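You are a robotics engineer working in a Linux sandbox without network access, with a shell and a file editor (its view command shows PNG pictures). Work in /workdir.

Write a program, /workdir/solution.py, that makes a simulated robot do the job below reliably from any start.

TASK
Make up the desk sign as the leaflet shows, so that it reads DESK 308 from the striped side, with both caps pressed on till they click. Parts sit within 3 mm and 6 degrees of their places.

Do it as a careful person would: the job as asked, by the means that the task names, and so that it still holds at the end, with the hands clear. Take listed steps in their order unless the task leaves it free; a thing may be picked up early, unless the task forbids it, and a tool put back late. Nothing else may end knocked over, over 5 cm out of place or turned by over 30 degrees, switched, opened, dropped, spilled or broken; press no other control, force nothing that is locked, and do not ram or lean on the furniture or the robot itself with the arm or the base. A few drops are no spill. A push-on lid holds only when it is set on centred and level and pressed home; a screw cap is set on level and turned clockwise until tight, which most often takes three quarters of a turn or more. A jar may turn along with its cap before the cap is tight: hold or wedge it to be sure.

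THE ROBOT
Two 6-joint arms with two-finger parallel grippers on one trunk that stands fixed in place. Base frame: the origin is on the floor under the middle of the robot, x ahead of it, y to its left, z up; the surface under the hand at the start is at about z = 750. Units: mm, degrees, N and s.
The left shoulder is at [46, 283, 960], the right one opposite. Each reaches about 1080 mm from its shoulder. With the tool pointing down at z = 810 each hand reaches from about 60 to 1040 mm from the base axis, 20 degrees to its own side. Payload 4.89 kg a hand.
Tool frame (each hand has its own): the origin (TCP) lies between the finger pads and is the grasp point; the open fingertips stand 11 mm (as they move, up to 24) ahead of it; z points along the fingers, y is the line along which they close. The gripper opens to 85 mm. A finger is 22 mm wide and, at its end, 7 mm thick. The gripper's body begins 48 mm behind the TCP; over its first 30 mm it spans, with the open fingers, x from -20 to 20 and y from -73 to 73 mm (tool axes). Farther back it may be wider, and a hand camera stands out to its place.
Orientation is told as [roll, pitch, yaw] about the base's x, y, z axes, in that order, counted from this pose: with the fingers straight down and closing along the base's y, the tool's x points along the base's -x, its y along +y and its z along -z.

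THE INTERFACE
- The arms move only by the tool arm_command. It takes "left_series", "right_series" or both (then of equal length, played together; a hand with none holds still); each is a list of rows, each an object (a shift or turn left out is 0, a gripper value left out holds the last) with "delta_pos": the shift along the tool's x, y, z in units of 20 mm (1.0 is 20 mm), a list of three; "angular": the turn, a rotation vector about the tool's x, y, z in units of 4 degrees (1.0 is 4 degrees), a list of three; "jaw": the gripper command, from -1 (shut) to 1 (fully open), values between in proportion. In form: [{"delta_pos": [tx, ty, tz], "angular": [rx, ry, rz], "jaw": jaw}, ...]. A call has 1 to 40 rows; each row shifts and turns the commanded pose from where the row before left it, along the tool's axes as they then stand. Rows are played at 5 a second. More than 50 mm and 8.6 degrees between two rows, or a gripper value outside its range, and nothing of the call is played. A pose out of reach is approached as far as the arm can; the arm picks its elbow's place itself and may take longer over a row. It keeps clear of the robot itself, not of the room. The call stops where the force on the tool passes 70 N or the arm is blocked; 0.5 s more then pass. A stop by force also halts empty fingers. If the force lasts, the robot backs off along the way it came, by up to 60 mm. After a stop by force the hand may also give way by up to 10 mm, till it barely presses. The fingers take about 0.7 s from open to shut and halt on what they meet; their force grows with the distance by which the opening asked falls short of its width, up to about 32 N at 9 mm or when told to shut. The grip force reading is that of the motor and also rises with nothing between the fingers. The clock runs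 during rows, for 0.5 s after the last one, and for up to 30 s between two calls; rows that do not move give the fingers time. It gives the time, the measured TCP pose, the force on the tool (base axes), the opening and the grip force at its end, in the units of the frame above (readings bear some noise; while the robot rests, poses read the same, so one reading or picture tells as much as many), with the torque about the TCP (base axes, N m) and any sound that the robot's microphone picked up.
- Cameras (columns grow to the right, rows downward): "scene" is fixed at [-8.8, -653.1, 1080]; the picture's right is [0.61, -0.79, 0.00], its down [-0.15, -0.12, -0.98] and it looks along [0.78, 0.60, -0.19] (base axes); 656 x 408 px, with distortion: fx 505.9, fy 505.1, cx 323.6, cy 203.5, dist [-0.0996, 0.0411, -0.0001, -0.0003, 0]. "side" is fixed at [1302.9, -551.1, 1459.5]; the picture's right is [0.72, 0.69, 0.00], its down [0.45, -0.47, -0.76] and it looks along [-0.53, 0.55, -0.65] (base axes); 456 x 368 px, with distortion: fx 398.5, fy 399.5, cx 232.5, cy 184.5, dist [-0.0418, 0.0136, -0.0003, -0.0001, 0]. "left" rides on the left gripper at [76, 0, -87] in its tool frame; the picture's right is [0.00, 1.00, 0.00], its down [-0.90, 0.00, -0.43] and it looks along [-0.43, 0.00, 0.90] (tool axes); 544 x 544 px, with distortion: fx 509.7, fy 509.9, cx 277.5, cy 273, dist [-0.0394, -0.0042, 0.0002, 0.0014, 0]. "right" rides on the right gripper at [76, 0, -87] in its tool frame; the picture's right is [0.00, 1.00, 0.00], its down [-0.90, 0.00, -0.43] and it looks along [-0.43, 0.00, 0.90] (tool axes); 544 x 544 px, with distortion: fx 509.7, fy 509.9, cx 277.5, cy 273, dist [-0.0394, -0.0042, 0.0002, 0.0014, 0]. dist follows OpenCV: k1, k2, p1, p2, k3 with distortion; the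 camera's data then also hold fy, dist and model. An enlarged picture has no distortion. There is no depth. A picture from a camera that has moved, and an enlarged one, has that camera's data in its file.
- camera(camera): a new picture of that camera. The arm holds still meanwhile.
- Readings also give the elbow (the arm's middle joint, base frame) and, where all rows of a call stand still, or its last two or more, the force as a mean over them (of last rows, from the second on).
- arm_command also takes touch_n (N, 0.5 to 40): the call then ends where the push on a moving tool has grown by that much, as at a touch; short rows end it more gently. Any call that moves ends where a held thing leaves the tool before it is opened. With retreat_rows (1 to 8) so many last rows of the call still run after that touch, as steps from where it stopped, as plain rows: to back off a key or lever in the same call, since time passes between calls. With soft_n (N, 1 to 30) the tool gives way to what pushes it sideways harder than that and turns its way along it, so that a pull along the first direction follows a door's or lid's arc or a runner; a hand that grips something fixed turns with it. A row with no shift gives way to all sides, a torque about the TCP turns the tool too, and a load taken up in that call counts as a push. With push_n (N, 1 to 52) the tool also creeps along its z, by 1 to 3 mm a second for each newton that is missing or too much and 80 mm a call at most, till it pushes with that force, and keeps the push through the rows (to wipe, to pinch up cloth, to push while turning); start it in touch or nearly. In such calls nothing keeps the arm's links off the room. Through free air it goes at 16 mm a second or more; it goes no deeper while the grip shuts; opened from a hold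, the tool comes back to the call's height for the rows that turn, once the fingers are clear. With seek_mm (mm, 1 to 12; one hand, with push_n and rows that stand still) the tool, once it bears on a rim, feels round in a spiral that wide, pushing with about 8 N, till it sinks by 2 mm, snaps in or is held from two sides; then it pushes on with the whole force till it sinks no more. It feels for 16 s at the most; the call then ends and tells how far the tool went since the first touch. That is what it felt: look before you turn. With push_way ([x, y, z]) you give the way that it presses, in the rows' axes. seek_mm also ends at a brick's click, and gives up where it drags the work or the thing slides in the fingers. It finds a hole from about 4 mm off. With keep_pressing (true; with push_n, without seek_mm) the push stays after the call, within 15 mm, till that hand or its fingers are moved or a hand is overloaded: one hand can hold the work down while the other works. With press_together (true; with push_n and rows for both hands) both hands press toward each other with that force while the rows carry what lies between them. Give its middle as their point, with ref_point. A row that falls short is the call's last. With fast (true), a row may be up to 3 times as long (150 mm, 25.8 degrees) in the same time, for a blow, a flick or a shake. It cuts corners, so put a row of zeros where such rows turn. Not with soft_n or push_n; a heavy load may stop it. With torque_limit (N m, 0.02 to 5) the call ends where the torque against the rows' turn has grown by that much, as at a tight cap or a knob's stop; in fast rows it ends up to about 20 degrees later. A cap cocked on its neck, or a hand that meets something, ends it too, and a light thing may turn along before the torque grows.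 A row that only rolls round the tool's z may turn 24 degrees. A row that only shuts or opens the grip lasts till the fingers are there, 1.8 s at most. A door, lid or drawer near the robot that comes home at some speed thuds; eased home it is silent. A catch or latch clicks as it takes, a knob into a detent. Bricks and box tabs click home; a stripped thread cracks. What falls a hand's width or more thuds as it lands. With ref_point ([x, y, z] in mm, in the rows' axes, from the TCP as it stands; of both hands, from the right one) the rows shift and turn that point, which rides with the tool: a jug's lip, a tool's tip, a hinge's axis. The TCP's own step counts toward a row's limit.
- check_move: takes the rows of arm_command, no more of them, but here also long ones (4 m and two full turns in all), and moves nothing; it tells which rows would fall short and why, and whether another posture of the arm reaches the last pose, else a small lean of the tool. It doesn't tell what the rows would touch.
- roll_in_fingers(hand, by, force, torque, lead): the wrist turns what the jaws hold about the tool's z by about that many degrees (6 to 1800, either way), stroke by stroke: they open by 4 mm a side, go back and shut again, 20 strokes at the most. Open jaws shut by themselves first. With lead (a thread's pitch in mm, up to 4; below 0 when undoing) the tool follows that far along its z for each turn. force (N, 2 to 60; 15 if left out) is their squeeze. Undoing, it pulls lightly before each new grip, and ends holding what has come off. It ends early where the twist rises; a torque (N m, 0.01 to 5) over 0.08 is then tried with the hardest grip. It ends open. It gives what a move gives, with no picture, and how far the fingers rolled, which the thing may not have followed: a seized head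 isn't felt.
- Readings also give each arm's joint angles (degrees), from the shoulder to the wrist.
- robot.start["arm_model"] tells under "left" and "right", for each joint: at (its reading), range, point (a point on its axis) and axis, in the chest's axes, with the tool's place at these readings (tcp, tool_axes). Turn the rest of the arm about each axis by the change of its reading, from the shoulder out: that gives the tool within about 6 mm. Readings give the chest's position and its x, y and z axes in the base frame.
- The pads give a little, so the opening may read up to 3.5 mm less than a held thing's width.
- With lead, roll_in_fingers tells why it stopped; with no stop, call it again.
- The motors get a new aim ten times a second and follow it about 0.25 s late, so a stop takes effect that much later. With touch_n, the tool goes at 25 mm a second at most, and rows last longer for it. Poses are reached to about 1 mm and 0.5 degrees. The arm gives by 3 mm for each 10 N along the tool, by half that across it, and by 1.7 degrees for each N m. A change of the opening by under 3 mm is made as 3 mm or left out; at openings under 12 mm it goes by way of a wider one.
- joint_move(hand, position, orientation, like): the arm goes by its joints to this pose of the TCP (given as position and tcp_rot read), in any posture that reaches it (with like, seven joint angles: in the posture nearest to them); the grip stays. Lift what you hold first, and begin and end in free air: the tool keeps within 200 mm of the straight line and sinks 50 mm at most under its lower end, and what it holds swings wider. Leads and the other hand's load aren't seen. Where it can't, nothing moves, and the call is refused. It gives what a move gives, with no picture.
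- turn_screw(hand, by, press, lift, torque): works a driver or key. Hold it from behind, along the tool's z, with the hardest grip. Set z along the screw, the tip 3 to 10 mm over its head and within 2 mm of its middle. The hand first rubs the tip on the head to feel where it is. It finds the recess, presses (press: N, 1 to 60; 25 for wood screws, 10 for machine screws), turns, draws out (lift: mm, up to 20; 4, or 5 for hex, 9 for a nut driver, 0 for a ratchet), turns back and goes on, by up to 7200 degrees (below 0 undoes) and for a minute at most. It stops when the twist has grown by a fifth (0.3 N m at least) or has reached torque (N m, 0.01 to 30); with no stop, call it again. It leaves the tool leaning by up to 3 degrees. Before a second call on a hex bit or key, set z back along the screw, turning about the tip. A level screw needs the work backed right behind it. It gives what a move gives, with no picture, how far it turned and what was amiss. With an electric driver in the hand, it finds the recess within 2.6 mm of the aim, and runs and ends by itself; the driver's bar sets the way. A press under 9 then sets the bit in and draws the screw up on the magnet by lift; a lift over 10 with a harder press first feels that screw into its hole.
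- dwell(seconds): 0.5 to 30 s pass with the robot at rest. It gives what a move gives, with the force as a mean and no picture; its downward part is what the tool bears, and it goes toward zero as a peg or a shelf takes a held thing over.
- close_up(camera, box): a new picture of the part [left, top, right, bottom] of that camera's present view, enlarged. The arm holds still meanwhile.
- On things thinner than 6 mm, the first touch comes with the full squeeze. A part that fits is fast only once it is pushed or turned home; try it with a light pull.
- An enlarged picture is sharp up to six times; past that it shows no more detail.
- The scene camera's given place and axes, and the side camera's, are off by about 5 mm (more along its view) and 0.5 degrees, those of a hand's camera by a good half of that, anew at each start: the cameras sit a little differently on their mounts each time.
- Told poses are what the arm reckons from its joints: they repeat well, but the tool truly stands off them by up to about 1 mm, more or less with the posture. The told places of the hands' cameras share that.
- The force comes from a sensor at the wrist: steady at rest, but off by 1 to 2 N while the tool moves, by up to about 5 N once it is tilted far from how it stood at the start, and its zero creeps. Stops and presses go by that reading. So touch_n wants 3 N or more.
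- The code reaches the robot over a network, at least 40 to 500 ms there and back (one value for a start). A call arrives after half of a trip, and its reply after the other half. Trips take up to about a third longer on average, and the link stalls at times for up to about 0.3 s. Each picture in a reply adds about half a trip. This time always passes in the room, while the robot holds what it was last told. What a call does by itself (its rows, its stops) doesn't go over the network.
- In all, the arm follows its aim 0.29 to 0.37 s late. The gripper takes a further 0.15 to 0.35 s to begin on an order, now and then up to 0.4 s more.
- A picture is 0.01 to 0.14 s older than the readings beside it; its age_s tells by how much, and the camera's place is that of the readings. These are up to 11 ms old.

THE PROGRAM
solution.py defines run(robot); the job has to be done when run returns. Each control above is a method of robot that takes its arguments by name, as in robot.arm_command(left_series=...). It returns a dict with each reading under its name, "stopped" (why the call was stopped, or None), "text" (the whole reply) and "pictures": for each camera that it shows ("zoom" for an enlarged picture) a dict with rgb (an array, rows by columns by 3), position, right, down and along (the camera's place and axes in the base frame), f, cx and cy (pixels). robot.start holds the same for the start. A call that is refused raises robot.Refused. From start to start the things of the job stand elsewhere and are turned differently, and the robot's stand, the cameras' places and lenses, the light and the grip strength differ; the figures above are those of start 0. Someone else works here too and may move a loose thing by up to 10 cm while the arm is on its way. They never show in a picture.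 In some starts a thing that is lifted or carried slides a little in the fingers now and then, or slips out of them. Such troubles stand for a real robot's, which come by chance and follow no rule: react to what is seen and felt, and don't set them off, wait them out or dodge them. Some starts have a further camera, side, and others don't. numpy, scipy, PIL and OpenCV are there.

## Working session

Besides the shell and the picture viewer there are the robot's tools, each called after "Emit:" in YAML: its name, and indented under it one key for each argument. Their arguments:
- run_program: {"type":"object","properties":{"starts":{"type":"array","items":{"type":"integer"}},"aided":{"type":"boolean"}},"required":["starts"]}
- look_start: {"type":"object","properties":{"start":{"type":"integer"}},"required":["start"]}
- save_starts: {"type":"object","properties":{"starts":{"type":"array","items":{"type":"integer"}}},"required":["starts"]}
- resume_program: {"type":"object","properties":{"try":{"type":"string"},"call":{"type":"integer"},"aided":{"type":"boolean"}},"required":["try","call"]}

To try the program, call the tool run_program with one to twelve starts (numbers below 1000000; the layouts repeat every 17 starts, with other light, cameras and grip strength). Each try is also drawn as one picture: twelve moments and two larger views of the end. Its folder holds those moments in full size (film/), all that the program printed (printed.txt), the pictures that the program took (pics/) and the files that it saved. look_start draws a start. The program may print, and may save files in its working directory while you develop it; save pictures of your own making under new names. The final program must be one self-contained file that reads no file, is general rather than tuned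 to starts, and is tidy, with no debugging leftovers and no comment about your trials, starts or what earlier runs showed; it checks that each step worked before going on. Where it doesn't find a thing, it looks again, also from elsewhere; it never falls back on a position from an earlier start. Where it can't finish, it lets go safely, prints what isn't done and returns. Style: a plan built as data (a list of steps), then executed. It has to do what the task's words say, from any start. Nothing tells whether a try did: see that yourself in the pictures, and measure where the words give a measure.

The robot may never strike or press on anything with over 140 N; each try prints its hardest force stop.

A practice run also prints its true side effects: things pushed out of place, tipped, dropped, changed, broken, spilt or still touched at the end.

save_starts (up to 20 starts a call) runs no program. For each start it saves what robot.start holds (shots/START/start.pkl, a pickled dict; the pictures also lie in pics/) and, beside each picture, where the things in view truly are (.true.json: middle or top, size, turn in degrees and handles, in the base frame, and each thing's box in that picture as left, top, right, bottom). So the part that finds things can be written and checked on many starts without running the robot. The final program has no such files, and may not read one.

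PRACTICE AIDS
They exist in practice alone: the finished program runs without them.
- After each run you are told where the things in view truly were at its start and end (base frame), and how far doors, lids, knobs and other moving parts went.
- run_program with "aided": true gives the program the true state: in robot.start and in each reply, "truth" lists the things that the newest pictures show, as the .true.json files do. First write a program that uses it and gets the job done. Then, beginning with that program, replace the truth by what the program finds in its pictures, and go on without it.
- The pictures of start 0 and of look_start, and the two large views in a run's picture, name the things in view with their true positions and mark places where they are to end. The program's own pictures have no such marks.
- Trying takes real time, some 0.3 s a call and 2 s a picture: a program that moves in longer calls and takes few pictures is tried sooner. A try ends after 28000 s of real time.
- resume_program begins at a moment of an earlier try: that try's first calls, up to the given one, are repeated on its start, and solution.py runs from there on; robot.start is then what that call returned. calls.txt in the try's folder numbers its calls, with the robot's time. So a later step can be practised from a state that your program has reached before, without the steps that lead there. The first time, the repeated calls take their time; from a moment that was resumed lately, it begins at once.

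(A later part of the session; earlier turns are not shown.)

View /workdir/runs/022_start28/film.png

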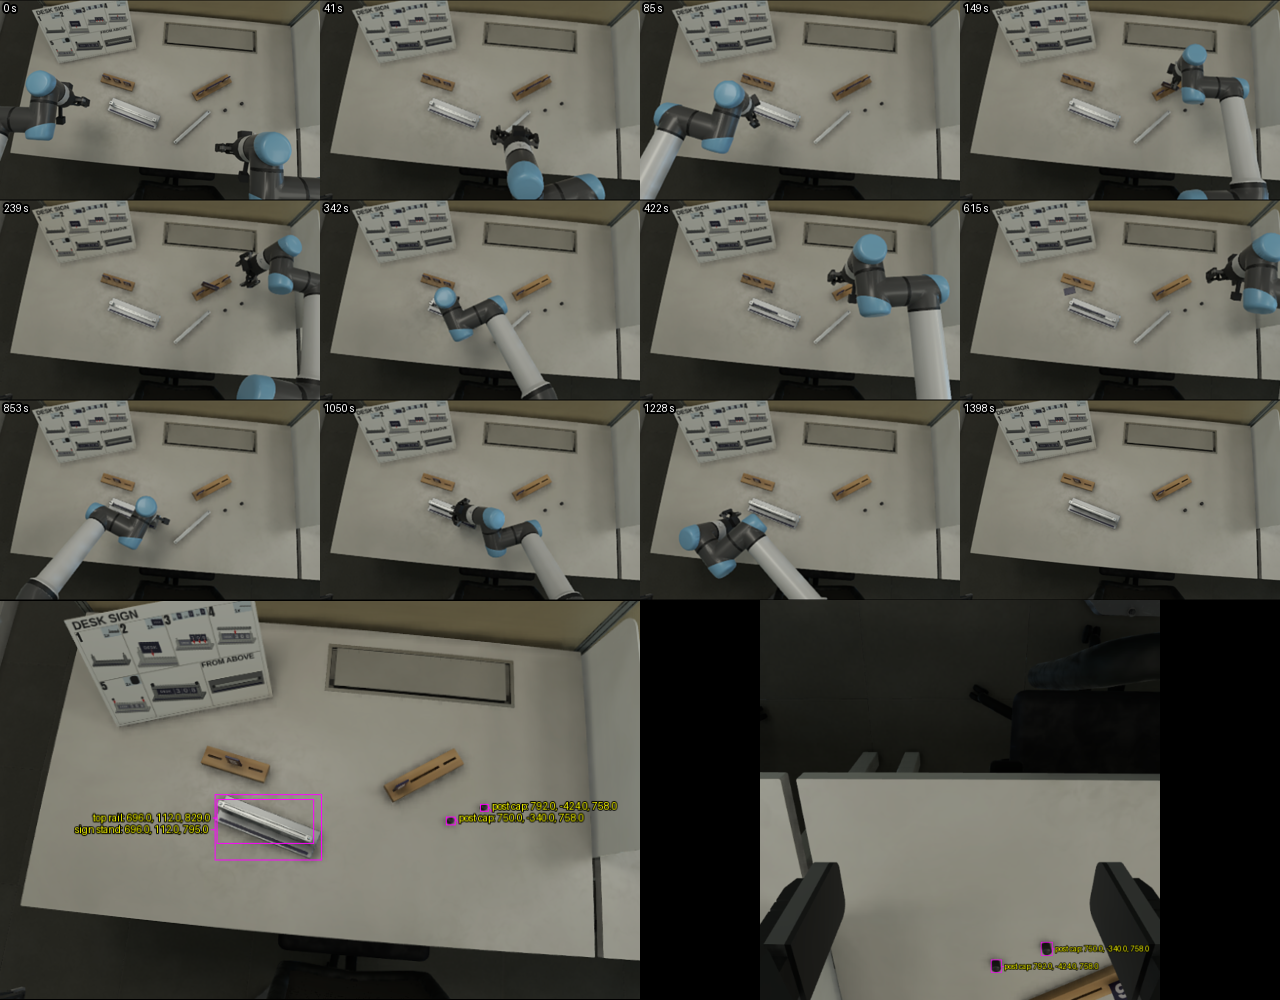

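```bash
cd /workdir && W=170 dev/lg 022_start28 956 1200 'PIC\|BLOCK\|thing\|mount\| n[0-9]* \[' | head -130
```

```text
956:NOTE TROUBLE in insert dropped for test
957:>> unload
958:<< unload cpu 0.0
959:>> survey
978: #450 t942.4 r n1 1.0 [725.6 -136.0 1099.1] [-0.1 -0.1 0.0] F [1.0 0.1 -0.2] w 85.2 0.0 
992: fit252 STAND [435 437 439 441] [696.2 112.1 750 ][-106.6 0 0 ] d [1.8 0.7 0 ] [0 0 -0.6] sup 0.78 0.73 n 2421
993: fit253 STAND [435 437 439 441] [730.4 -1.6 750 ][-104.4 0 0 ] d [2.9 3.2 0 ] [0 0 -0.4] sup 0.23 0.17 n 1918
994: fit254 STAND [435 437 439 441] [715.3 62.6 750 ][-86.5 0 0 ] d [-0.4 5.3 0 ] [0 0 1.5] sup 0.24 0.23 n 2034
995: fit255 STAND [435 437 439 441] [693.4 10.6 750 ][-83.5 0 0 ] d [-2.4 3.6 0 ] [0 0 2.5] sup 0.21 0.19 n 2194
996: fit256 STAND [435 437 439 441] [763.6 129.1 750 ][-123.2 0 0 ] d [-0.8 -1 0 ] [0 0 -1.2] sup 0.22 0.22 n 2555
997: fit257 STAND [435 437 439 441] [696.2 112.1 750 ][-106.6 0 0 ] d [-0 -0.1 0 ] [0 0 -0.1] sup 0.79 0.75 n 2589
1002: fit262 RAIL [435 437 439 441] [734.1 -2.7 756.9][73.1 0 0 ] d [-0.6 -0.3 -0.1] [0 0 -0.9] sup 0.60 0.52 n 1505
1003: fit263 RAIL [435 437 439 441] [701.2 3.3 758 ][90.4 0 0 ] d [-0.9 4.8 1 ] [0 0 2.4] sup 0.34 0.30 n 885
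1004: fit264 RAIL [435 437 439 441] [1068.7 -113.2 753.7][90 0 0] d [2.8 -0.7 -3.3] [0 0 0] sup 0.28 0.18 n 1121
1005: fit265 RAIL [435 437 439 441] [1066.7 -382.3 755.1][90 0 0] d [-0.3 1.3 -1.9] [0 0 -0] sup 0.28 0.15 n 865
1006: fit266 RAIL [435 437 439 441] [953.7 425 758.4][106.5 0 0 ] d [-0.3 2.4 1.4] [0 0 0.5] sup 0.41 0.32 n 915
1007: fit267 CAP [435 437 439 441] [1094.5 -15.7 757.8][0 0 0] d [-1.6 6.3 0 ] [0 0 0] sup 0.36 0.31 n 366
1008: fit268 CAP [435 437 439 441] [1135.6 -494.4 757.8][0 0 0] d [4.6 -0.6 0 ] [0 0 0] sup 0.38 0.21 n 210
1009: fit269 CAP [435 437 439 441] [791.3 -424.2 757.8][0 0 0] d [-0.2 -0.5 0 ] [0 0 0] sup 0.96 0.95 n 239
1010: fit270 CAP [435 437 439 441] [750 -339.8 757.8][0 0 0] d [-0.1 -0.2 0 ] [0 0 0] sup 0.92 0.89 n 445
1011: fit271 CAP [435 437 439 441] [680.3 89.5 757.8][0 0 0] d [3.6 3.6 0 ] [0 0 0] sup 0.30 0.25 n 10
1012: fit272 CAP [435 437 439 441] [1190.1 -4 757.8][0 0 0] d [1.5 4.6 0 ] [0 0 0] sup 0.31 0.28 n 303
1013: fit273 CAP [435 437 439 441] [853.8 264.4 757.8][0 0 0] d [0 0 0] [0 0 0] sup 0.00 0.00 n 0
1014:<< survey cpu 27.1
1025:>> inspect the top rail on the posts 
1031: fit274 STAND [466 468] [696.1 112.1 750 ][-106.4 0 0 ] d [0 -0.1 0 ] [0 0 0.1] sup 0.88 0.86 n 674
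1032: fit275 RAIL [466 468] [696 112 822.1][-106.4 0 0.6] d [0.1 -0.1 -2.9] [0.6 0 0 ] sup 0.35 0.33 n 370
1033: fit276 RAIL [466 468] [690.4 110.4 806.5][-107.8 4.9 -2.1] d [3.3 -5 -29.5] [-2 4.9 -1.2] sup 0.31 0.22 n 314
1034:<< inspect False cpu 0.5
1035:>> advance the top rail on the posts
1036:>> examine <RAIL rail [734.1 -2.7 756.9][73.1 0 0 ]>
1044: fit277 RAIL [471 473 475] [734.3 -2.9 757.2][73.4 0.1 -0.1] d [-0.2 -0.2 0.4] [-0.1 0.1 0.3] sup 0.81 0.81 n 637
1045: fit278 RAIL [471 473 475] [733.8 -2.4 754.7][73.5 -0.1 92.6] d [0.2 -2.1 -0.4] [2.6 0.4 0.1] sup 0.53 0.37 n 841
1046: fit279 RAIL [471 473 475] [734.4 -3 757.3][73.4 0.1 179.8] d [-0.2 0.3 -0.5] [-0.2 -0.1 -0.3] sup 0.68 0.54 n 916
1047: fit280 RAIL [471 473 475] [732.6 -2.2 756.1][73.5 0 -91.3] d [0 0.7 1.6] [-1.3 -0.4 -0 ] sup 0.44 0.37 n 836
1048:<< examine True <RAIL rail [734.3 -2.9 757 ][73.4 0 -0 ]> cpu 0.7
1049:>> pick move(right grip [-11.5 0 19.9][180 40 180] to [696.1 112.1 825 ][73.6 0 0 ]) <RAIL rail [734.3 -2.9 757 ][73.4 0 -0 ]>
1050:>> grasp move(right grip [-11.5 0 19.9][180 40 180] to [696.1 112.1 825 ][73.6 0 0 ]) <RAIL rail [734.3 -2.9 757 ][73.4 0 -0 ]> 
1052: #477 t1019.0 r n1 -0.4117647058823529 [664.6 -97.6 870.3] [-0.2 -39.9 73.6] F [2.7 -0.9 -2.3] w 25.1 0.0 
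1054: fit281 RAIL [478] [734.5 -2.4 757 ][73.4 0 -0 ] d [0.5 -0 0 ] [-0 0 -0.1] sup 0.87 0.84 n 204
1055: #479 t1023.5 r n10 {touch_n: 7} [721.7 -47.3 818.8] [-0.2 -39.9 73.6] F [2.5 -0.9 -2.5] w 25.1 0.0 
1056: #480 t1026.4 r n11 {touch_n: 7} [731.3 -13.5 776.5] [-0.2 -39.9 73.6] F [2.7 -1.1 -2.3] w 25.1 0.0 
1059: fit282 RAIL [482] [734.6 -2.5 757 ][73.4 0 -0 ] d [-0 -0.1 0 ] [0 0 0] sup 0.82 0.82 n 109
1060: #483 t1029.1 r n1 -1 [731.4 -13.6 776.7] [-0.2 -39.9 73.6] F [2.8 -0.7 -2.3] w 16.1 39.5 
1061:<< grasp cpu 0.2
1063: TRUE top rail (735.0 -3.0 787.0) -107.0 180
1064:<< pick cpu 0.2
1065:>> insert right the top rail on the posts [696.1 112.1 825 ][73.6 0 0 ]
1067: TRUE top rail (625.0 66.0 867.0) -107.0 180
1069: fit283 RAIL [486] [625.1 66.9 867.7][73.4 0.2 0.3] d [0 0.3 0.3] [0 -0 0] sup 0.67 0.63 n 87
1070: fit284 RAIL [486] [625 66.9 866 ][73.4 0.2 0.3] d [0 0.5 1.6] [0 -0 0] sup 0.39 0.29 n 85
1071: fit285 RAIL [486] [626.7 66.4 860.6][73.4 0.2 0.3] d [-0 -1.3 -0.8] [0 -0 0] sup 0.54 0.28 n 87
1072: fit286 RAIL [486] [626.7 66.4 860.5][73.4 0.2 0.3] d [0 -1.3 2.1] [0 -0 0] sup 0.55 0.31 n 86
1073: fit287 RAIL [486] [626.2 66.6 858.4][73.4 0.2 0.3] d [0 -0.8 3 ] [0 -0 0] sup 0.36 0.09 n 88
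1074: fit288 STAND [486] [696 112.3 750 ][-106.4 0 0 ] d [-0.1 -0.2 0 ] [0 0 0] sup 0.68 0.68 n 232
1076: TRUE top rail (696.0 112.0 862.0) -107.0 180
1077:>> lower right [692.7 101.3 844.7][-106.4 39.9 -180 ] 22
1078: #488 t1038.4 r n3 {touch_n: 6} [692.4 101.0 869.7] [0.0 -40.3 73.5] F [3.0 -0.4 -3.8] w 16.1 39.9 
1079: TRUE top rail (696.0 112.0 850.0) -107.0 180
1080: #489 t1042.6 r n19 {touch_n: 4} [693.1 101.4 848.6] [0.0 -40.0 73.5] F [3.1 -0.6 -2.0] w 16.1 39.6 STOP 18 touch
1081: TRUE top rail (696.0 112.0 829.0) -107.0 180
1082: #490 t1045.5 r n11 {push_n: 4} [693.2 100.9 848.5] [-0.1 -40.1 73.6] F [2.2 -2.9 3.5] w 16.1 39.5 
1083: TRUE number eight tile (673.0 33.0 794.0) -106.0 1
1084: TRUE top rail (697.0 112.0 829.0) -106.0 180
1085: #491 t1046.8 r n5 {touch_n: 3} [693.2 101.0 848.5] [0.0 -40.2 73.5] F [3.0 -0.7 -1.9] w 16.1 39.4 STOP 3 touch
1086: TRUE top rail (696.0 112.0 829.0) -106.0 180
1087: #492 t1050.1 r n13 {push_n: 4} [693.3 101.2 848.5] [-0.1 -40.3 73.6] F [1.8 -2.8 1.8] w 16.1 39.4 
1088: #493 t1051.3 r n5 {touch_n: 3} [693.3 101.1 848.5] [-0.1 -40.3 73.6] F [3.2 -0.1 -1.8] w 16.1 39.8 STOP 3 touch
1089: #494 t1052.9 r n6 {touch_n: 8} [693.3 101.1 848.5] [-0.1 -40.3 73.6] F [3.2 0.1 -1.9] w 16.1 39.6 STOP 5 touch
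1090:<< lower cpu 0.0
1091: #495 t1054.2 r n1 -0.33882352941176463 [693.0 102.1 848.2] [-0.4 -39.8 73.8] F [3.1 -0.1 -2.5] w 28.5 0.1 
1093:<< insert cpu 0.4
1094:>> inspect the top rail on the posts 
1096: #498 t1063.0 r n1 1.0 [615.1 212.5 922.0] [-0.3 -29.3 -51.2] F [-0.4 1.3 3.8] w 84.9 0.1 
1100: fit289 STAND [499 501] [696 112.2 750 ][-106.4 0 0 ] d [0 0.1 0 ] [0 0 0] sup 0.75 0.77 n 677
1101: fit290 RAIL [499 501] [696.6 112.3 828.6][-106.5 -0.2 -1.5] d [-0.3 0.5 3.6] [-1.5 -0.2 -0.1] sup 0.67 0.55 n 365
1102:<< inspect True cpu 0.3
1103:<< advance cpu 4.8
1104:>> advance the top rail on the posts
1105:>> examine <RAIL rail [696.6 112.3 828.6][-106.5 -0.2 -1.5]>
1113: fit291 RAIL [504 506 508] [696.4 112.2 829.3][-106.5 0.1 -0.5] d [0.2 -0.2 0.7] [1 0.3 0 ] sup 0.86 0.73 n 617
1114: fit292 RAIL [504 506 508] [695.8 112.3 827.8][-106.3 0.2 89.4] d [0.2 -0.8 0.8] [0.9 0.1 -0.4] sup 0.45 0.36 n 750
1115: fit293 RAIL [504 506 508] [696.4 112.2 829.3][-106.4 0.1 179.7] d [0.2 0.2 -0.7] [1.2 -0.3 -0 ] sup 0.69 0.64 n 855
1116: fit294 RAIL [504 506 508] [695.7 112.1 826.9][-106.4 0.1 -93.7] d [0.5 1.8 -0.8] [-2.2 -0 0.3] sup 0.48 0.44 n 825
1117:<< examine True <RAIL rail [696.4 112.2 829.3][-106.5 0 -0 ]> cpu 0.9
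1118:>> pick move(right grip [0 0 13.5][0 0 180] to [696 112.2 825 ][-106.4 0 0 ]) <RAIL rail [696.4 112.2 829.3][-106.5 0 -0 ]>
1119:>> grasp move(right grip [0 0 13.5][0 0 180] to [696 112.2 825 ][-106.4 0 0 ]) <RAIL rail [696.4 112.2 829.3][-106.5 0 -0 ]> 
1122: #511 t1097.2 r n1 -0.05882352941176472 [639.3 58.9 965.4] [0.2 0.0 73.7] F [0.9 -0.2 0.3] w 40.3 0.2 
1124: fit295 RAIL [512] [697.3 111.8 829.3][-107.1 0 -0 ] d [0.1 1 -0 ] [0 -0 -0.6] sup 0.71 0.57 n 140
1125: #513 t1102.3 r n11 {touch_n: 7} [697.7 111.3 896.9] [-0.2 0.0 73.2] F [0.8 -0.1 0.5] w 40.3 0.2 
1126: #514 t1105.3 r n11 {touch_n: 7} [697.6 111.3 842.8] [-0.2 -0.1 73.2] F [1.0 0.1 0.5] w 40.3 0.1 
1129: fit296 RAIL [516] [696.6 112 829.3][-107.1 0 -0 ] d [-0 -0.8 0 ] [0 0 0] sup 0.60 0.59 n 45
1130: #517 t1108.1 r n1 -1 [696.4 111.8 842.2] [0.0 -0.1 73.3] F [-2.2 0.7 0.2] w 16.1 39.6 
1131: TRUE word tile (713.0 168.0 794.0) -106.0 1
1132:<< grasp cpu 0.3
1134: TRUE top rail (698.0 112.0 859.0) -107.0 180
1135:<< pick cpu 0.3
1136:>> insert right the top rail on the posts [696 112.2 825 ][-106.4 0 0 ]
1138: TRUE top rail (624.0 62.0 930.0) -106.0 180
1140: fit297 RAIL [520] [623.8 62.5 930.6][-106.2 0.1 0.2] d [0 -0.1 0.3] [-0 0 -0] sup 0.87 0.20 n 23
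1141: fit298 RAIL [520] [623.8 62.5 930.5][-106.2 0.1 0.2] d [0 -0.1 3.2] [-0 0 -0] sup 0.92 0.21 n 24
1142: fit299 RAIL [520] [623.8 62.5 930.4][-106.2 0.1 0.2] d [0 -0.1 6.2] [-0 0 -0] sup 0.92 0.23 n 26
1143: fit300 RAIL [520] [623.5 62.6 926.6][-106.2 0.1 0.2] d [0 -0.5 5.3] [-0 0 -0] sup 0.57 0.19 n 28
1144: fit301 RAIL [520] [625.5 62 913.9][-106.2 0.1 0.2] d [-0 1.7 -4.3] [-0 0 -0] sup 0.86 0.21 n 35
1145: fit302 STAND [520] [695.9 112.4 750 ][-106.4 0 0 ] d [-0.1 -0.2 0 ] [0 0 -0] sup 0.82 0.78 n 234
1147: TRUE top rail (696.0 112.0 861.0) -106.0 180
1148:>> lower right [695.9 111.9 838.2][-106.4 0.1 -180 ] 22
1149: #522 t1115.6 r n3 {touch_n: 6} [696.4 112.1 862.7] [0.0 0.0 73.3] F [0.9 0.2 -0.3] w 16.1 39.7 
1150: TRUE top rail (697.0 112.0 849.0) -107.0 180
1152: TRUE top rail (696.0 112.0 850.0) -107.0 180
1154: TRUE top rail (696.0 111.0 850.0) -107.0 180
1156: TRUE top rail (696.0 112.0 850.0) -106.0 180
1158: #527 t1124.7 r n19 {touch_n: 4} [696.0 111.9 842.3] [0.0 0.0 73.8] F [0.6 -0.6 0.3] w 16.1 40.0 STOP 16 touch
1159: TRUE top rail (696.0 112.0 829.0) -106.0 180
1160: #528 t1127.6 r n11 {push_n: 4} [695.9 111.6 842.3] [0.0 0.0 73.8] F [1.4 0.2 2.3] w 16.1 39.8 
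1161: #529 t1128.8 r n5 {touch_n: 3} [695.9 111.6 842.3] [0.0 0.0 73.8] F [1.4 0.3 0.9] w 16.1 39.3 STOP 3 touch
1162: #530 t1132.1 r n13 {push_n: 4} [696.1 111.5 842.3] [0.0 0.0 73.7] F [0.4 0.6 2.7] w 16.1 40.0 
1163: #531 t1133.3 r n5 {touch_n: 3} [696.0 111.5 842.3] [0.0 0.0 73.8] F [0.5 0.5 0.9] w 16.1 39.2 STOP 3 touch
1164: #532 t1135.0 r n7 {touch_n: 8} [696.0 111.6 842.3] [0.0 0.0 73.8] F [0.5 0.5 0.6] w 16.1 40.1 STOP 5 touch
1165:<< lower cpu 0.0
1166: #533 t1136.3 r n1 -0.33882352941176463 [696.0 111.6 842.3] [0.0 0.0 73.8] F [0.8 0.2 0.3] w 27.9 0.0 
1168:<< insert cpu 0.3
1169:>> inspect the top rail on the posts 
1171: #536 t1144.8 r n1 1.0 [615.4 212.6 922.1] [0.2 -29.2 -51.5] F [-0.4 2.0 4.3] w 85.2 0.1 
1175: fit303 STAND [537 539] [696.3 112.1 750 ][-106.4 0 0 ] d [0.1 0.5 0 ] [0 0 0] sup 0.76 0.78 n 671
1176: fit304 RAIL [537 539] [696.4 112 828.8][-106.3 0 -0.7] d [0.1 0.2 3.8] [-0.7 0 0.1] sup 0.85 0.77 n 372
1177:<< inspect True cpu 0.3
1178:<< advance cpu 1.8
1179:>> advance the top rail on the posts
1180:>> examine <RAIL rail [696.4 112 828.8][-106.3 0 -0.7]>
```

```bash
cd /workdir && grep -n "NOTE" runs/022_start30/log.txt | tail -9 | cut -c1-80; n=$(grep -n "NOTE DROP rail" runs/022_start30/log.txt | cut -d: -f1); W=150 dev/lg 022_start30 $((n+60)) $((n+135)) 'PIC\|BLOCK\|thing\|mount\| n[0-9]* \[\|fit.*CAP\|fit.*STAND'
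```

```text
681:NOTE heard thud
684:NOTE DROP rail [825. -33. 881.]
685:NOTE TROUBLE in insert dropped for test
787:NOTE drag
812:NOTE drag
837:NOTE drag
861:NOTE drag
886:NOTE drag
888:NOTE STEP rail FAILED
745:<< survey cpu 29.1
756:>> inspect the top rail on the posts 
762: fit205 RAIL [340 342] [893.1 -44.5 820.7][91.9 -0.4 0.2] d [-0.5 -2.5 -4.3] [0.2 -0.4 0.3] sup 0.25 0.20 n 335
763: fit206 RAIL [340 342] [887.9 -44.8 842.9][89.3 4.6 -10.9] d [-0.6 2.7 6.9] [-10.8 4.8 -1.9] sup 0.26 0.15 n 376
764:<< inspect False cpu 0.5
765:>> advance the top rail on the posts
766:>> examine <RAIL rail [825.4 -31.5 757 ][91.4 0 0 ]>
773: fit207 RAIL [344 346 348] [825.2 -31.4 757.1][91.5 0 1.3] d [0.1 0.2 0.1] [1.3 0 0.2] sup 0.58 0.50 n 684
774: fit208 RAIL [344 346 348] [826 -31 754.6][91.5 -0 90.4] d [0.5 -2.4 0.6] [0.4 0.1 0 ] sup 0.39 0.30 n 820
775: fit209 RAIL [344 346 348] [825.2 -31.4 757.2][91.5 0 -178.8] d [0.1 -0.2 -0.2] [1.2 -0 -0.2] sup 0.44 0.38 n 924
776: fit210 RAIL [344 346 348] [825.9 -31 754.5][91.5 -0 -89.4] d [0.5 2.5 -0.6] [0.6 -0.2 -0 ] sup 0.45 0.29 n 860
777:<< examine True <RAIL rail [825.2 -31.4 757 ][91.5 0 0 ]> cpu 0.7
778:>> drag <RAIL rail [825.2 -31.4 757 ][91.5 0 0 ]>
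780: #350 t837.4 r n1 -1 [825.0 -31.7 880.2] [0.1 -0.1 12.0] F [-0.1 -0.1 0.5] w 0.0 19.5 
782: #352 t843.2 r n14 {touch_n: 4} [825.5 -31.4 788.5] [0.1 -0.1 12.0] F [-0.1 -0.5 0.7] w 0.0 19.8 STOP 12 touch
783: #353 t846.4 r n12 {push_n: 3} [825.1 -61.6 788.3] [0.2 -0.1 12.0] F [-0.1 1.6 3.3] w 0.0 14.4 
784: TRUE top rail (825.0 -61.0 757.0) -89.0 0
786:<< drag cpu 1.6
787:NOTE drag
788:<< advance cpu 38.9
789:>> advance the top rail on the posts
790:>> examine <RAIL rail [825.2 -61.4 757 ][91.5 0 0 ]>
792: #356 t855.2 r n1 1.0 [833.6 7.0 913.5] [7.9 -7.4 -116.1] F [-0.4 -0.1 1.0] w 84.8 0.1 
798: fit211 RAIL [357 359 361] [825.4 -61.2 757.3][91.5 -0.1 -0.9] d [0.1 -0.2 0.3] [-0.9 -0.1 -0 ] sup 0.62 0.58 n 683
799: fit212 RAIL [357 359 361] [824.3 -61.3 755.7][91.6 -0.1 92.8] d [0.1 -1.3 -0.9] [2.8 0.1 0.1] sup 0.43 0.42 n 763
800: fit213 RAIL [357 359 361] [825.2 -60.8 756 ][91.3 -0.5 179.6] d [0.6 -0 1 ] [-0.4 0.5 0.2] sup 0.38 0.31 n 923
801: fit214 RAIL [357 359 361] [824.3 -61.3 755.6][91.6 -0.1 -86.7] d [0.1 1.4 0.8] [3.3 -0 -0.1] sup 0.47 0.42 n 843
802:<< examine True <RAIL rail [825.4 -61.2 757 ][91.5 -0 -0 ]> cpu 0.9
803:>> drag <RAIL rail [825.4 -61.2 757 ][91.5 -0 -0 ]>
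805: #363 t900.1 r n1 -1 [825.8 -61.6 879.7] [0.1 -0.1 10.2] F [0.1 -0.6 0.8] w 0.0 17.4 
807: #365 t905.8 r n14 {touch_n: 4} [826.0 -61.4 788.3] [0.1 0.0 10.2] F [-0.2 -0.2 1.0] w 0.0 15.9 STOP 12 touch
808: #366 t909.0 r n12 {push_n: 3} [825.4 -31.1 788.2] [0.0 0.0 10.2] F [-0.9 -1.9 3.5] w 0.0 14.3 
809: TRUE top rail (824.0 -33.0 757.0) -89.0 0
811:<< drag cpu 1.5
812:NOTE drag
813:<< advance cpu 40.8
814:>> advance the top rail on the posts
815:>> examine <RAIL rail [825.4 -31.2 757 ][91.5 -0 -0 ]>
817: #369 t917.6 r n1 1.0 [816.3 30.0 917.0] [11.7 -2.6 -114.4] F [-0.2 -0.2 1.1] w 85.3 0.0 
```

View /workdir/runs/022_start30/film.png

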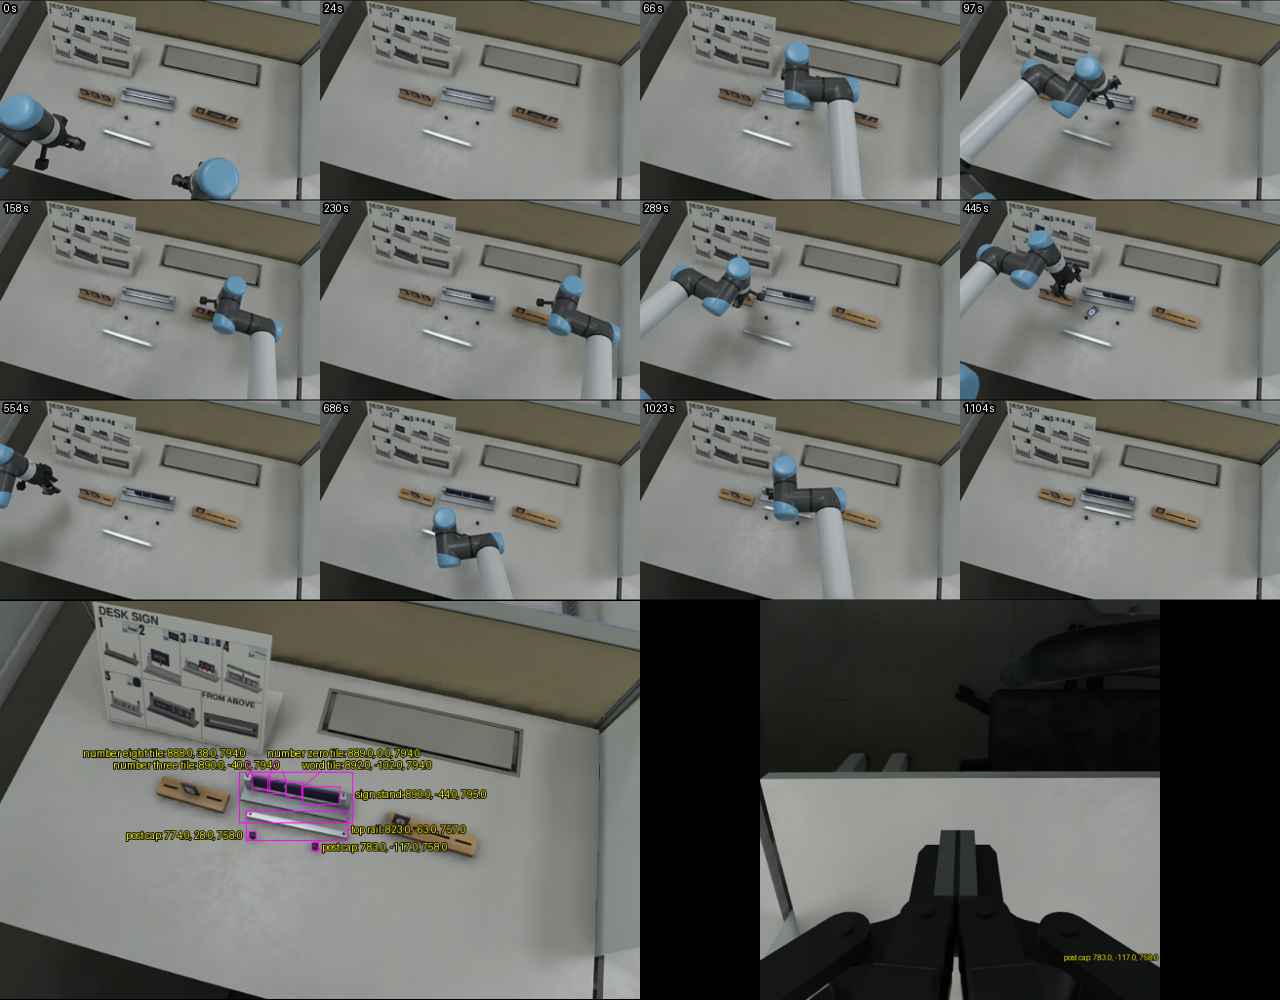

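```bash
cd /workdir && for r in 022_start31 022_start38; do for n in $(grep -n "slipped" runs/$r/log.txt | cut -d: -f1); do echo "--- $r $n"; W=140 dev/lg $r $((n-14)) $((n)) 'PIC\|fit\|<< \|>> ' | tail -6; done; done
```

```text
--- 022_start31 298
290: #137 t322.8 l n4 [782.5 52.7 800.7] [0.0 0.1 -47.1] F [-0.2 0.4 -0.8] w 56.1 44.6 
291: TRUE word tile (763.0 74.0 782.0) -47.0 90
295: #138 t324.9 l n25 [764.3 47.2 887.3] [-2.2 -3.9 -60.0] F [0.3 0.9 0.1] w 7.6 1.7 STOP 7 (left hand): the held thing left the tool; the 
296:NOTE heard thud
297: TRUE word tile (762.0 70.0 752.0) -44.0 90
298:NOTE TROUBLE in show the DESK tile slipped out of the fingers
--- 022_start31 438
432: #199 t466.5 l n1 -1 [782.9 50.3 770.9] [-0.1 -0.1 -44.5] F [-0.2 0.6 0.9] w 56.1 44.3 
433: TRUE word tile (762.0 70.0 753.0) -44.0 90
435: #200 t468.4 l n4 [782.8 50.3 801.3] [-0.2 -0.1 -44.6] F [0.2 0.4 0.2] w 44.7 0.1 STOP 4 (left hand): the held thing left the tool; the 
436: TRUE word tile (761.0 69.0 752.0) -44.0 90
437: #201 t470.1 l n4 [782.8 50.3 801.3] [-0.2 -0.1 -44.6] F [-0.1 0.5 0.0] w 0.0 35.9 
438:NOTE TROUBLE in pick the DESK tile slipped out of the fingers
--- 022_start31 688
680: TRUE number three tile (903.0 -367.0 784.0) -95.0 0
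682: #313 t724.9 r n4 [902.6 -365.1 827.6] [-0.1 -4.9 -94.8] F [-0.9 0.7 -0.1] w 4.8 42.0 
683: TRUE number three tile (903.0 -366.0 788.0) -95.0 1
686: #314 t726.8 r n26 [901.5 -350.5 920.2] [-0.2 -4.6 -88.7] F [-0.8 0.0 0.6] w 0.0 36.3 STOP 5 (right hand): the held thing left the tool;
687: TRUE number three tile (886.0 -419.0 779.0) 68.0 121
688:NOTE TROUBLE in insert the 3 tile slipped out of the fingers
--- 022_start31 2263
2258: #971 t2524.5 l n27 [687.3 -139.9 970.4] [0.2 -22.7 -29.4] F [1.1 2.0 0.6] w 44.7 0.1 STOP 18 (left hand): the held thing left the tool
2259:NOTE heard thud
2260: TRUE number zero tile (850.0 -191.0 779.0) 168.0 79
2261: #972 t2526.2 l n4 [687.2 -139.9 970.7] [0.3 -22.7 -29.5] F [0.3 1.9 0.6] w 0.0 36.5 
2262: TRUE number zero tile (855.0 -210.0 752.0) -81.0 90
2263:NOTE TROUBLE in set_down the tile slipped out of the fingers
--- 022_start31 2381
2374: TRUE number eight tile (866.0 316.0 814.0) -122.0 0
2377: #1023 t2648.2 l n36 [877.4 112.0 969.2] [0.2 0.1 -111.5] F [0.3 0.5 0.1] w 0.0 33.2 STOP 29 (left hand): the held thing left the tool;
2378:NOTE heard thud
2379: TRUE number eight tile (865.0 311.0 771.0) -127.0 90
2380: TRUE number five tile (836.0 271.0 784.0) -121.0 6
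2381:NOTE TROUBLE in insert the 8 tile slipped out of the fingers
--- 022_start38 1215
1207: #564 t1241.5 l n1 [687.3 17.9 776.8] [-0.2 -4.8 -110.9] F [-0.9 0.8 0.8] w 40.3 0.1 
1210: #566 t1243.0 l n1 -1 [687.3 17.9 776.9] [-0.2 -4.8 -110.9] F [-0.8 0.9 0.9] w 16.1 32.8 
1211: TRUE top rail (687.0 16.0 757.0) -111.0 0
1213: #567 t1244.6 l n4 [687.4 17.9 807.5] [-0.2 -4.8 -110.9] F [-0.3 0.7 -0.4] w 0.0 23.1 STOP 4 (left hand): the held thing left the tool;
1214: TRUE top rail (702.0 10.0 759.0) -111.0 86
1215:NOTE TROUBLE in pick the rail slipped out of the fingers
--- 022_start38 1475
1468: #687 t1519.0 r n7 [599.7 -39.6 978.8] [45.3 0.2 -0.2] F [-1.4 3.8 -1.0] w 26.5 0.0 
1470:NOTE hand_over
1472: #688 t1523.2 r n17 [330.1 -482.6 1130.6] [0.2 -0.1 0.0] F [-0.4 0.3 0.2] w 26.5 0.1 
1473: #689 t1525.2 l n17 [708.4 40.5 929.5] [-21.8 -14.8 -26.2] F [-0.5 0.3 0.8] w 0.0 24.5 STOP 7 (left hand): the held thing left the tool
1474: TRUE top rail (635.0 -18.0 757.0) 178.0 0
1475:NOTE TROUBLE in insert the rail slipped out of the fingers
```

View /workdir/runs/022_start31/film.png

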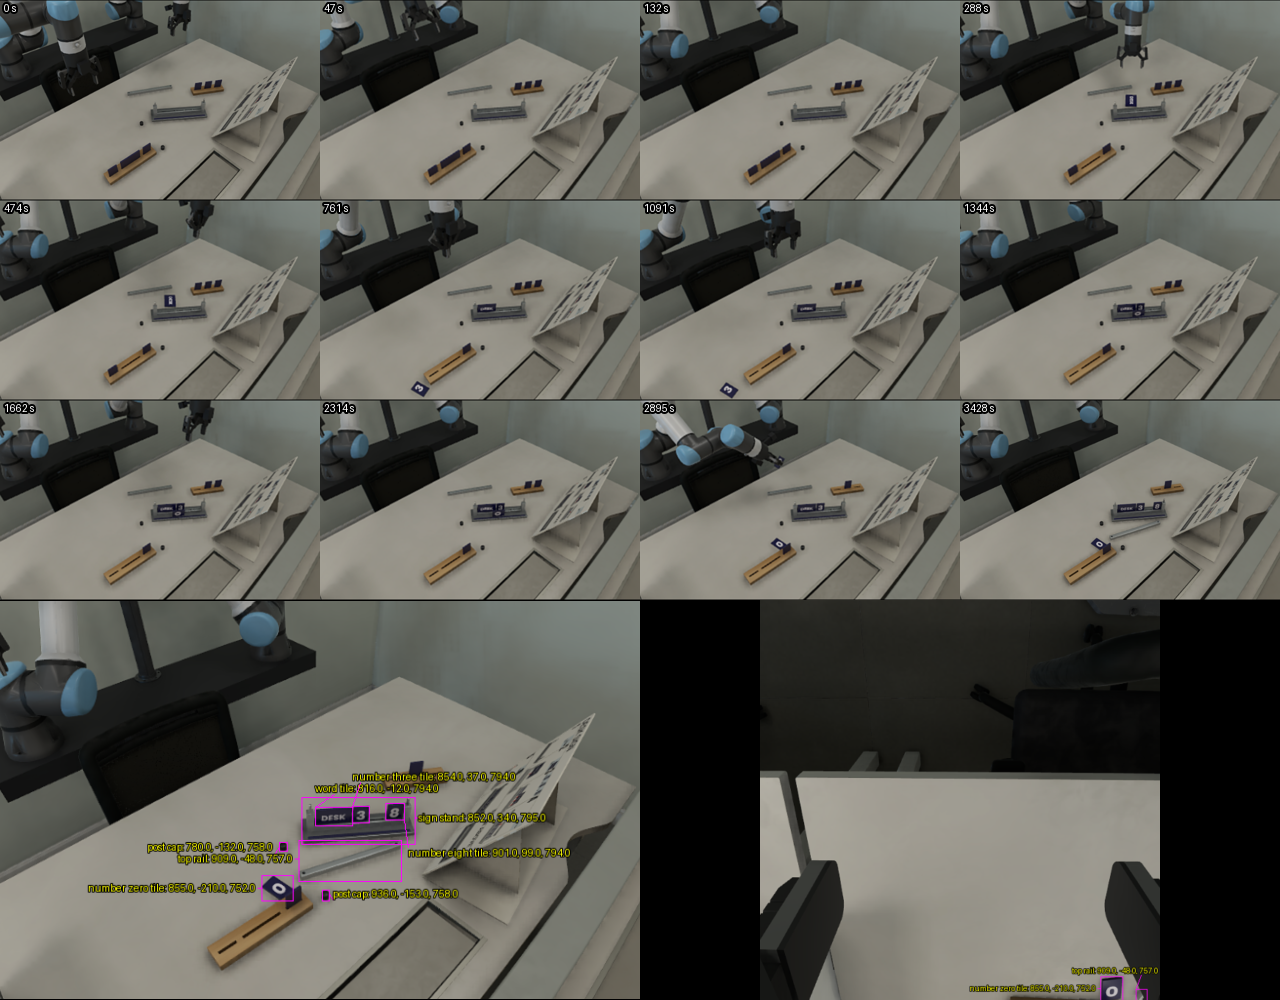

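```bash
cd /workdir && grep -n "NOTE" runs/022_start31/log.txt | sed -n '/DROP 0/,$p' | cut -c1-60 | tr '\n' '|'; echo; n=$(grep -n "NOTE DROP 0" runs/022_start31/log.txt | cut -d: -f1); W=150 dev/lg 022_start31 $((n-3)) $((n+330)) 'PIC\|BLOCK\|mount\| n[0-9]* \|fit.*CAP\|fit.*STAND\|fit.*RAIL' | grep "TRUE\|DIGIT\|WORD\|examine\|inspect" | head -50; W=150 dev/lg 022_start31 $((n-3)) $((n+330)) | grep "fit.*DIGIT\|fit.*WORD" | head -20
```

```text
1230:NOTE DROP 0 [922.  35. 896.]|1231:NOTE TROUBLE in insert dropped for test|1521:NOTE TROUBLE in advance the 0 was not found|1819:NOTE TROUBLE in advance the 0 was not found|2031:NOTE TROUBLE in advance the 0 was not found|2212:NOTE drag|2259:NOTE heard thud|2263:NOTE TROUBLE in set_down the tile slipped out of the fi|2264:NOTE STEP 0 FAILED|2378:NOTE heard thud|2381:NOTE TROUBLE in insert the 8 tile slipped out of the fi|2578:NOTE set_down|2637:NOTE hand_over|2689:NOTE STEP 8 ok|2724:NOTE heard thud|2729:NOTE DROP rail [896.   1. 880.]|2730:NOTE TROUBLE in insert dropped for test|2841:NOTE TROUBLE in advance the rail is not where it was|2951:NOTE drag|2967:NOTE TROUBLE in advance the rail is not where it was|3074:NOTE drag|3090:NOTE TROUBLE in advance the rail is not where it was|3091:NOTE STEP rail FAILED|
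1227: TRUE number zero tile (863.0 18.0 780.0) 146.0 90
1229: TRUE number zero tile (863.0 18.0 780.0) -54.0 90
1296: thing <DIGIT 5 [837.5 269.5 784 ][-121.6 0 0 ]> [18 2.5 28 ]
1297: thing <DIGIT 8 [866.3 316.4 784 ][-121.6 0 0 ]> [18 2.5 28 ]
1299: thing <DIGIT 6 [913.5 -217.5 784 ][-94.4 0 0 ]> [18 2.5 28 ]
1305:>> inspect the 0 tile in its slot 
1314:<< inspect False cpu 0.4
1316:>> examine < [879.6 98.3 777.4][0 0 0]>
1336:<< examine False < [879.6 98.3 777.4][0 0 0]> cpu 4.1
1337:>> examine < [861.5 127.6 774.5][0 0 0]>
1354:<< examine False < [861.5 127.6 774.5][0 0 0]> cpu 4.0
1355:>> examine < [918.2 86.3 771 ][0 0 0]>
1376:<< examine False < [918.2 86.3 771 ][0 0 0]> cpu 4.3
1377:>> examine < [820.2 -49.8 770.8][0 0 0]>
1399:<< examine False < [820.2 -49.8 770.8][0 0 0]> cpu 4.1
1400:>> examine < [1089.9 5.1 845.6][0 0 0]>
1418:<< examine False < [1089.9 5.1 845.6][0 0 0]> cpu 2.8
1419:>> examine < [844.9 337.3 766.7][0 0 0]>
1436:<< examine False < [844.9 337.3 766.7][0 0 0]> cpu 3.1
1437:>> examine < [801.8 270.8 767.9][0 0 0]>
1454:<< examine False < [801.8 270.8 767.9][0 0 0]> cpu 3.5
1455:>> examine < [901.3 -289.6 776.4][0 0 0]>
1473:<< examine False < [901.3 -289.6 776.4][0 0 0]> cpu 3.3
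1474:>> examine < [805.4 223.5 774.8][0 0 0]>
1492:<< examine False < [805.4 223.5 774.8][0 0 0]> cpu 4.1
1493:>> examine <DIGIT 5 [837.5 269.5 784 ][-121.6 0 0 ]>
1501:<< examine True <DIGIT 5 [837.4 269.6 784 ][-121.8 -0 -0 ]> cpu 0.3
1502:>> examine <DIGIT 8 [866.3 316.4 784 ][-121.6 0 0 ]>
1510:<< examine True <DIGIT 8 [865.7 316.6 784 ][-121.5 -0 -0 ]> cpu 0.3
1511:>> examine <DIGIT 6 [913.5 -217.5 784 ][-94.4 0 0 ]>
1520:<< examine True <DIGIT 6 [912.9 -217.2 784 ][-94.3 0 -0 ]> cpu 0.4
1312: fit387 DIGIT [594 596] [877.7 68.7 795.6][52.3 0.5 -1.2] d [0.2 0.3 1.6] [-1.2 0.5 -0.4] sup 0.33 0.21 n 81
1313: fit388 DIGIT [594 596] [877.8 68.4 796.8][51.4 2.1 -3.2] d [-0 0 -2.7] [-3.2 2.1 -1.2] sup 0.33 0.23 n 84
1333: fit399 WORD [598 600 602] [877 60.5 790.2][-124.8 5.7 -135.6] d [0.4 0.1 -1.4] [-0 5 -1.9] sup 0.32 0.08 n 143
1334: fit400 WORD [598 600 602] [890.3 66.5 781.3][-100.1 30.1 -134.3] d [0.3 1.8 -0.5] [-1.9 -2.1 3.2] sup 0.34 0.11 n 147
1335: fit401 DIGIT [598 600 602] [918.5 101.3 781.7][-172.5 -34.5 -129.1] d [-1.3 1.6 -0.6] [-2 0.6 2.7] sup 0.23 0.08 n 133
1372: fit422 WORD [610 612 614] [902.4 79 786 ][-127.4 0.1 37.9] d [-0.9 0.6 1.2] [0.6 0.5 0.5] sup 0.35 0.10 n 144
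1373: fit423 WORD [610 612 614] [900.6 73.9 780.9][-127.4 -0 34.9] d [2.5 -1.2 -4.1] [-2 -0.7 0.5] sup 0.37 0.07 n 93
1374: fit424 DIGIT [610 612 614] [888.2 75.5 799.3][-37 50.9 90.5] d [0.1 -0.2 -1.8] [-1 1 0.3] sup 0.37 0.06 n 178
1375: fit425 DIGIT [610 612 614] [887.4 73.6 799.6][142.7 -48.8 -90.1] d [0.5 -0.8 -0.4] [1 0.8 1 ] sup 0.32 0.07 n 174
1395: fit436 WORD [617 619 621] [825.7 -25.4 795.8][-128.7 -3.8 -163.4] d [1.5 -1.2 0.5] [-0.2 1.6 -1.9] sup 0.28 0.10 n 135
1396: fit437 WORD [617 619 621] [828.3 -22.3 795.3][-128.8 -4 16.6] d [-2.6 1.1 -0 ] [0.7 -1.8 2.4] sup 0.29 0.08 n 136
1397: fit438 DIGIT [617 619 621] [829.5 -27.9 782.9][146 -72.6 84.8] d [-0.4 0.2 0.4] [-0.9 -0.9 -2.4] sup 0.37 0.11 n 137
1398: fit439 DIGIT [617 619 621] [827.9 -29.6 783.1][141.8 -75.2 90.8] d [0.3 0.1 -1 ] [1.4 -0.8 -0.2] sup 0.33 0.04 n 138
1500: fit490 DIGIT [656 658 660] [837.4 269.6 783.5][-121.8 -0.1 -0.1] d [-0 -0.1 -0.5] [-0.1 -0.1 -0.2] sup 0.95 0.94 n 133
1509: fit491 DIGIT [662 664 666] [865.7 316.6 783.8][-121.5 -0 -0 ] d [0.1 -0.6 -0.2] [-0 -0 0.2] sup 0.99 0.97 n 133
1519: fit492 DIGIT [669 671 673] [912.9 -217.2 783.3][-94.3 0 -0.1] d [-0.2 -0.6 -0.7] [-0.1 0 0.1] sup 0.99 0.98 n 133
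```

```bash
cd /workdir && W=150 dev/lg 022_start31 2722 2970 'PIC\|BLOCK\|mount\| n[0-9]* \[\|fit.*CAP\|fit.*STAND\|thing\|jaw' | grep -v "n1 1.0" | awk 'length>0' | grep -v "sup 0\.[0-3]" | head -60
```

```text
2722: TRUE top rail (870.0 13.0 862.0) 53.0 1
2723: #1180 t2998.9 l n1 -0.2941176470588235 [870.7 13.1 880.6] [0.1 -0.4 52.7] F [0.0 0.1 0.1] w 30.4 0.1 thud
2724:NOTE heard thud
2725: TRUE number eight tile (902.0 99.0 794.0) 53.0 1
2726: TRUE top rail (870.0 13.0 769.0) 53.0 0
2728: TRUE number eight tile (902.0 99.0 794.0) 53.0 0
2729:NOTE DROP rail [896 1 880]
2730:NOTE TROUBLE in insert dropped for test
2731:>> unload
2732:<< unload cpu 0.0
2733:>> survey
2783: fit958 RAIL [1184 1186 1188 1190] [870.7 12.3 763.9][52.5 2 0.1] d [0.6 -0.4 -5.1] [0 2 0.5] sup 0.63 0.49 n 720
2790: fit965 RAIL [1184 1186 1188 1190] [852.2 32.3 776.9][52.2 -4 -0.1] d [-15.1 2.2 -9.1] [0.1 -4 4.2] sup 0.65 0.47 n 621
2796: fit971 RAIL [1184 1186 1188 1190] [1002.9 320.9 823.8][98.4 7 -0.1] d [2.6 -13.6 -12.2] [-0 7 -1.6] sup 0.45 0.39 n 1017
2808:<< survey cpu 34.8
2818:>> inspect the top rail on the posts 
2827:<< inspect False cpu 0.4
2828:>> advance the top rail on the posts
2829:>> examine <RAIL rail [1002.9 320.9 823.8][98.4 7 -0.1]>
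2840:<< examine False <RAIL rail [1002.9 320.9 823.8][98.4 7 -0.1]> cpu 0.6
2841:NOTE TROUBLE in advance the rail is not where it was
2842:>> unload
2843:<< unload cpu 0.0
2844:>> survey
2892: fit1008 RAIL [1225 1227 1229 1231] [871.1 12.7 767.5][52.8 -0.6 -0 ] d [-1.6 -0.1 -1.5] [0 -0.6 0.8] sup 0.74 0.73 n 634
2906:<< survey cpu 30.2
2917:>> inspect the top rail on the posts 
2926:<< inspect False cpu 0.4
2927:>> advance the top rail on the posts
2928:>> examine <RAIL rail [871.1 12.7 767.5][52.8 -0.6 -0 ]>
2935: fit1025 RAIL [1259 1261 1263] [870.3 12.7 769.1][52.6 0.1 -0.4] d [-0.5 0.6 1.6] [-0.4 0.7 -0.2] sup 0.88 0.86 n 528
2936: fit1026 RAIL [1259 1261 1263] [871.1 12.3 768.7][52.6 -0.1 90.9] d [-0.4 1.2 0.3] [0.9 -0.3 -0.4] sup 0.59 0.56 n 508
2937: fit1027 RAIL [1259 1261 1263] [870.3 12.6 769 ][52.6 0.1 179.7] d [-0.5 -0.6 -1.6] [-0.3 -0.7 0.2] sup 0.67 0.55 n 700
2938: fit1028 RAIL [1259 1261 1263] [869.6 13.1 767.9][52.7 0.1 -89.7] d [-0.6 -0.4 1.4] [0.3 0.1 0.7] sup 0.60 0.51 n 458
2939:<< examine True <RAIL rail [870.3 12.7 769.1][52.6 0 -0 ]> cpu 0.6
2940:>> drag <RAIL rail [870.3 12.7 769.1][52.6 0 -0 ]>
2943: #1266 t3237.5 r n1 -1 [867.7 10.8 881.3] [8.0 -4.6 -32.1] F [-0.5 0.8 0.4] w 0.0 33.6 
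2945: #1268 t3243.3 r n15 {touch_n: 4} [867.7 10.4 800.2] [7.5 -4.4 -32.5] F [-0.1 0.7 1.1] w 0.0 33.9 STOP 12 touch
2946: TRUE number eight tile (901.0 99.0 794.0) 53.0 0
2947: #1269 t3246.5 r n12 {push_n: 3} [910.3 -31.7 794.8] [7.5 -4.4 -32.5] F [-0.7 0.7 0.4] w 0.0 34.0 
2948: TRUE top rail (888.0 -1.0 757.0) 53.0 0
2950:<< drag cpu 1.4
2951:NOTE drag
2952:<< advance cpu 21.4
2953:>> advance the top rail on the posts
2954:>> examine <RAIL rail [912.7 -29.8 769.1][52.6 0 -0 ]>
2966:<< examine False <RAIL rail [912.7 -29.8 769.1][52.6 0 -0 ]> cpu 0.7
2967:NOTE TROUBLE in advance the rail is not where it was
2968:>> unload
2969:<< unload cpu 0.0
2970:>> survey
```

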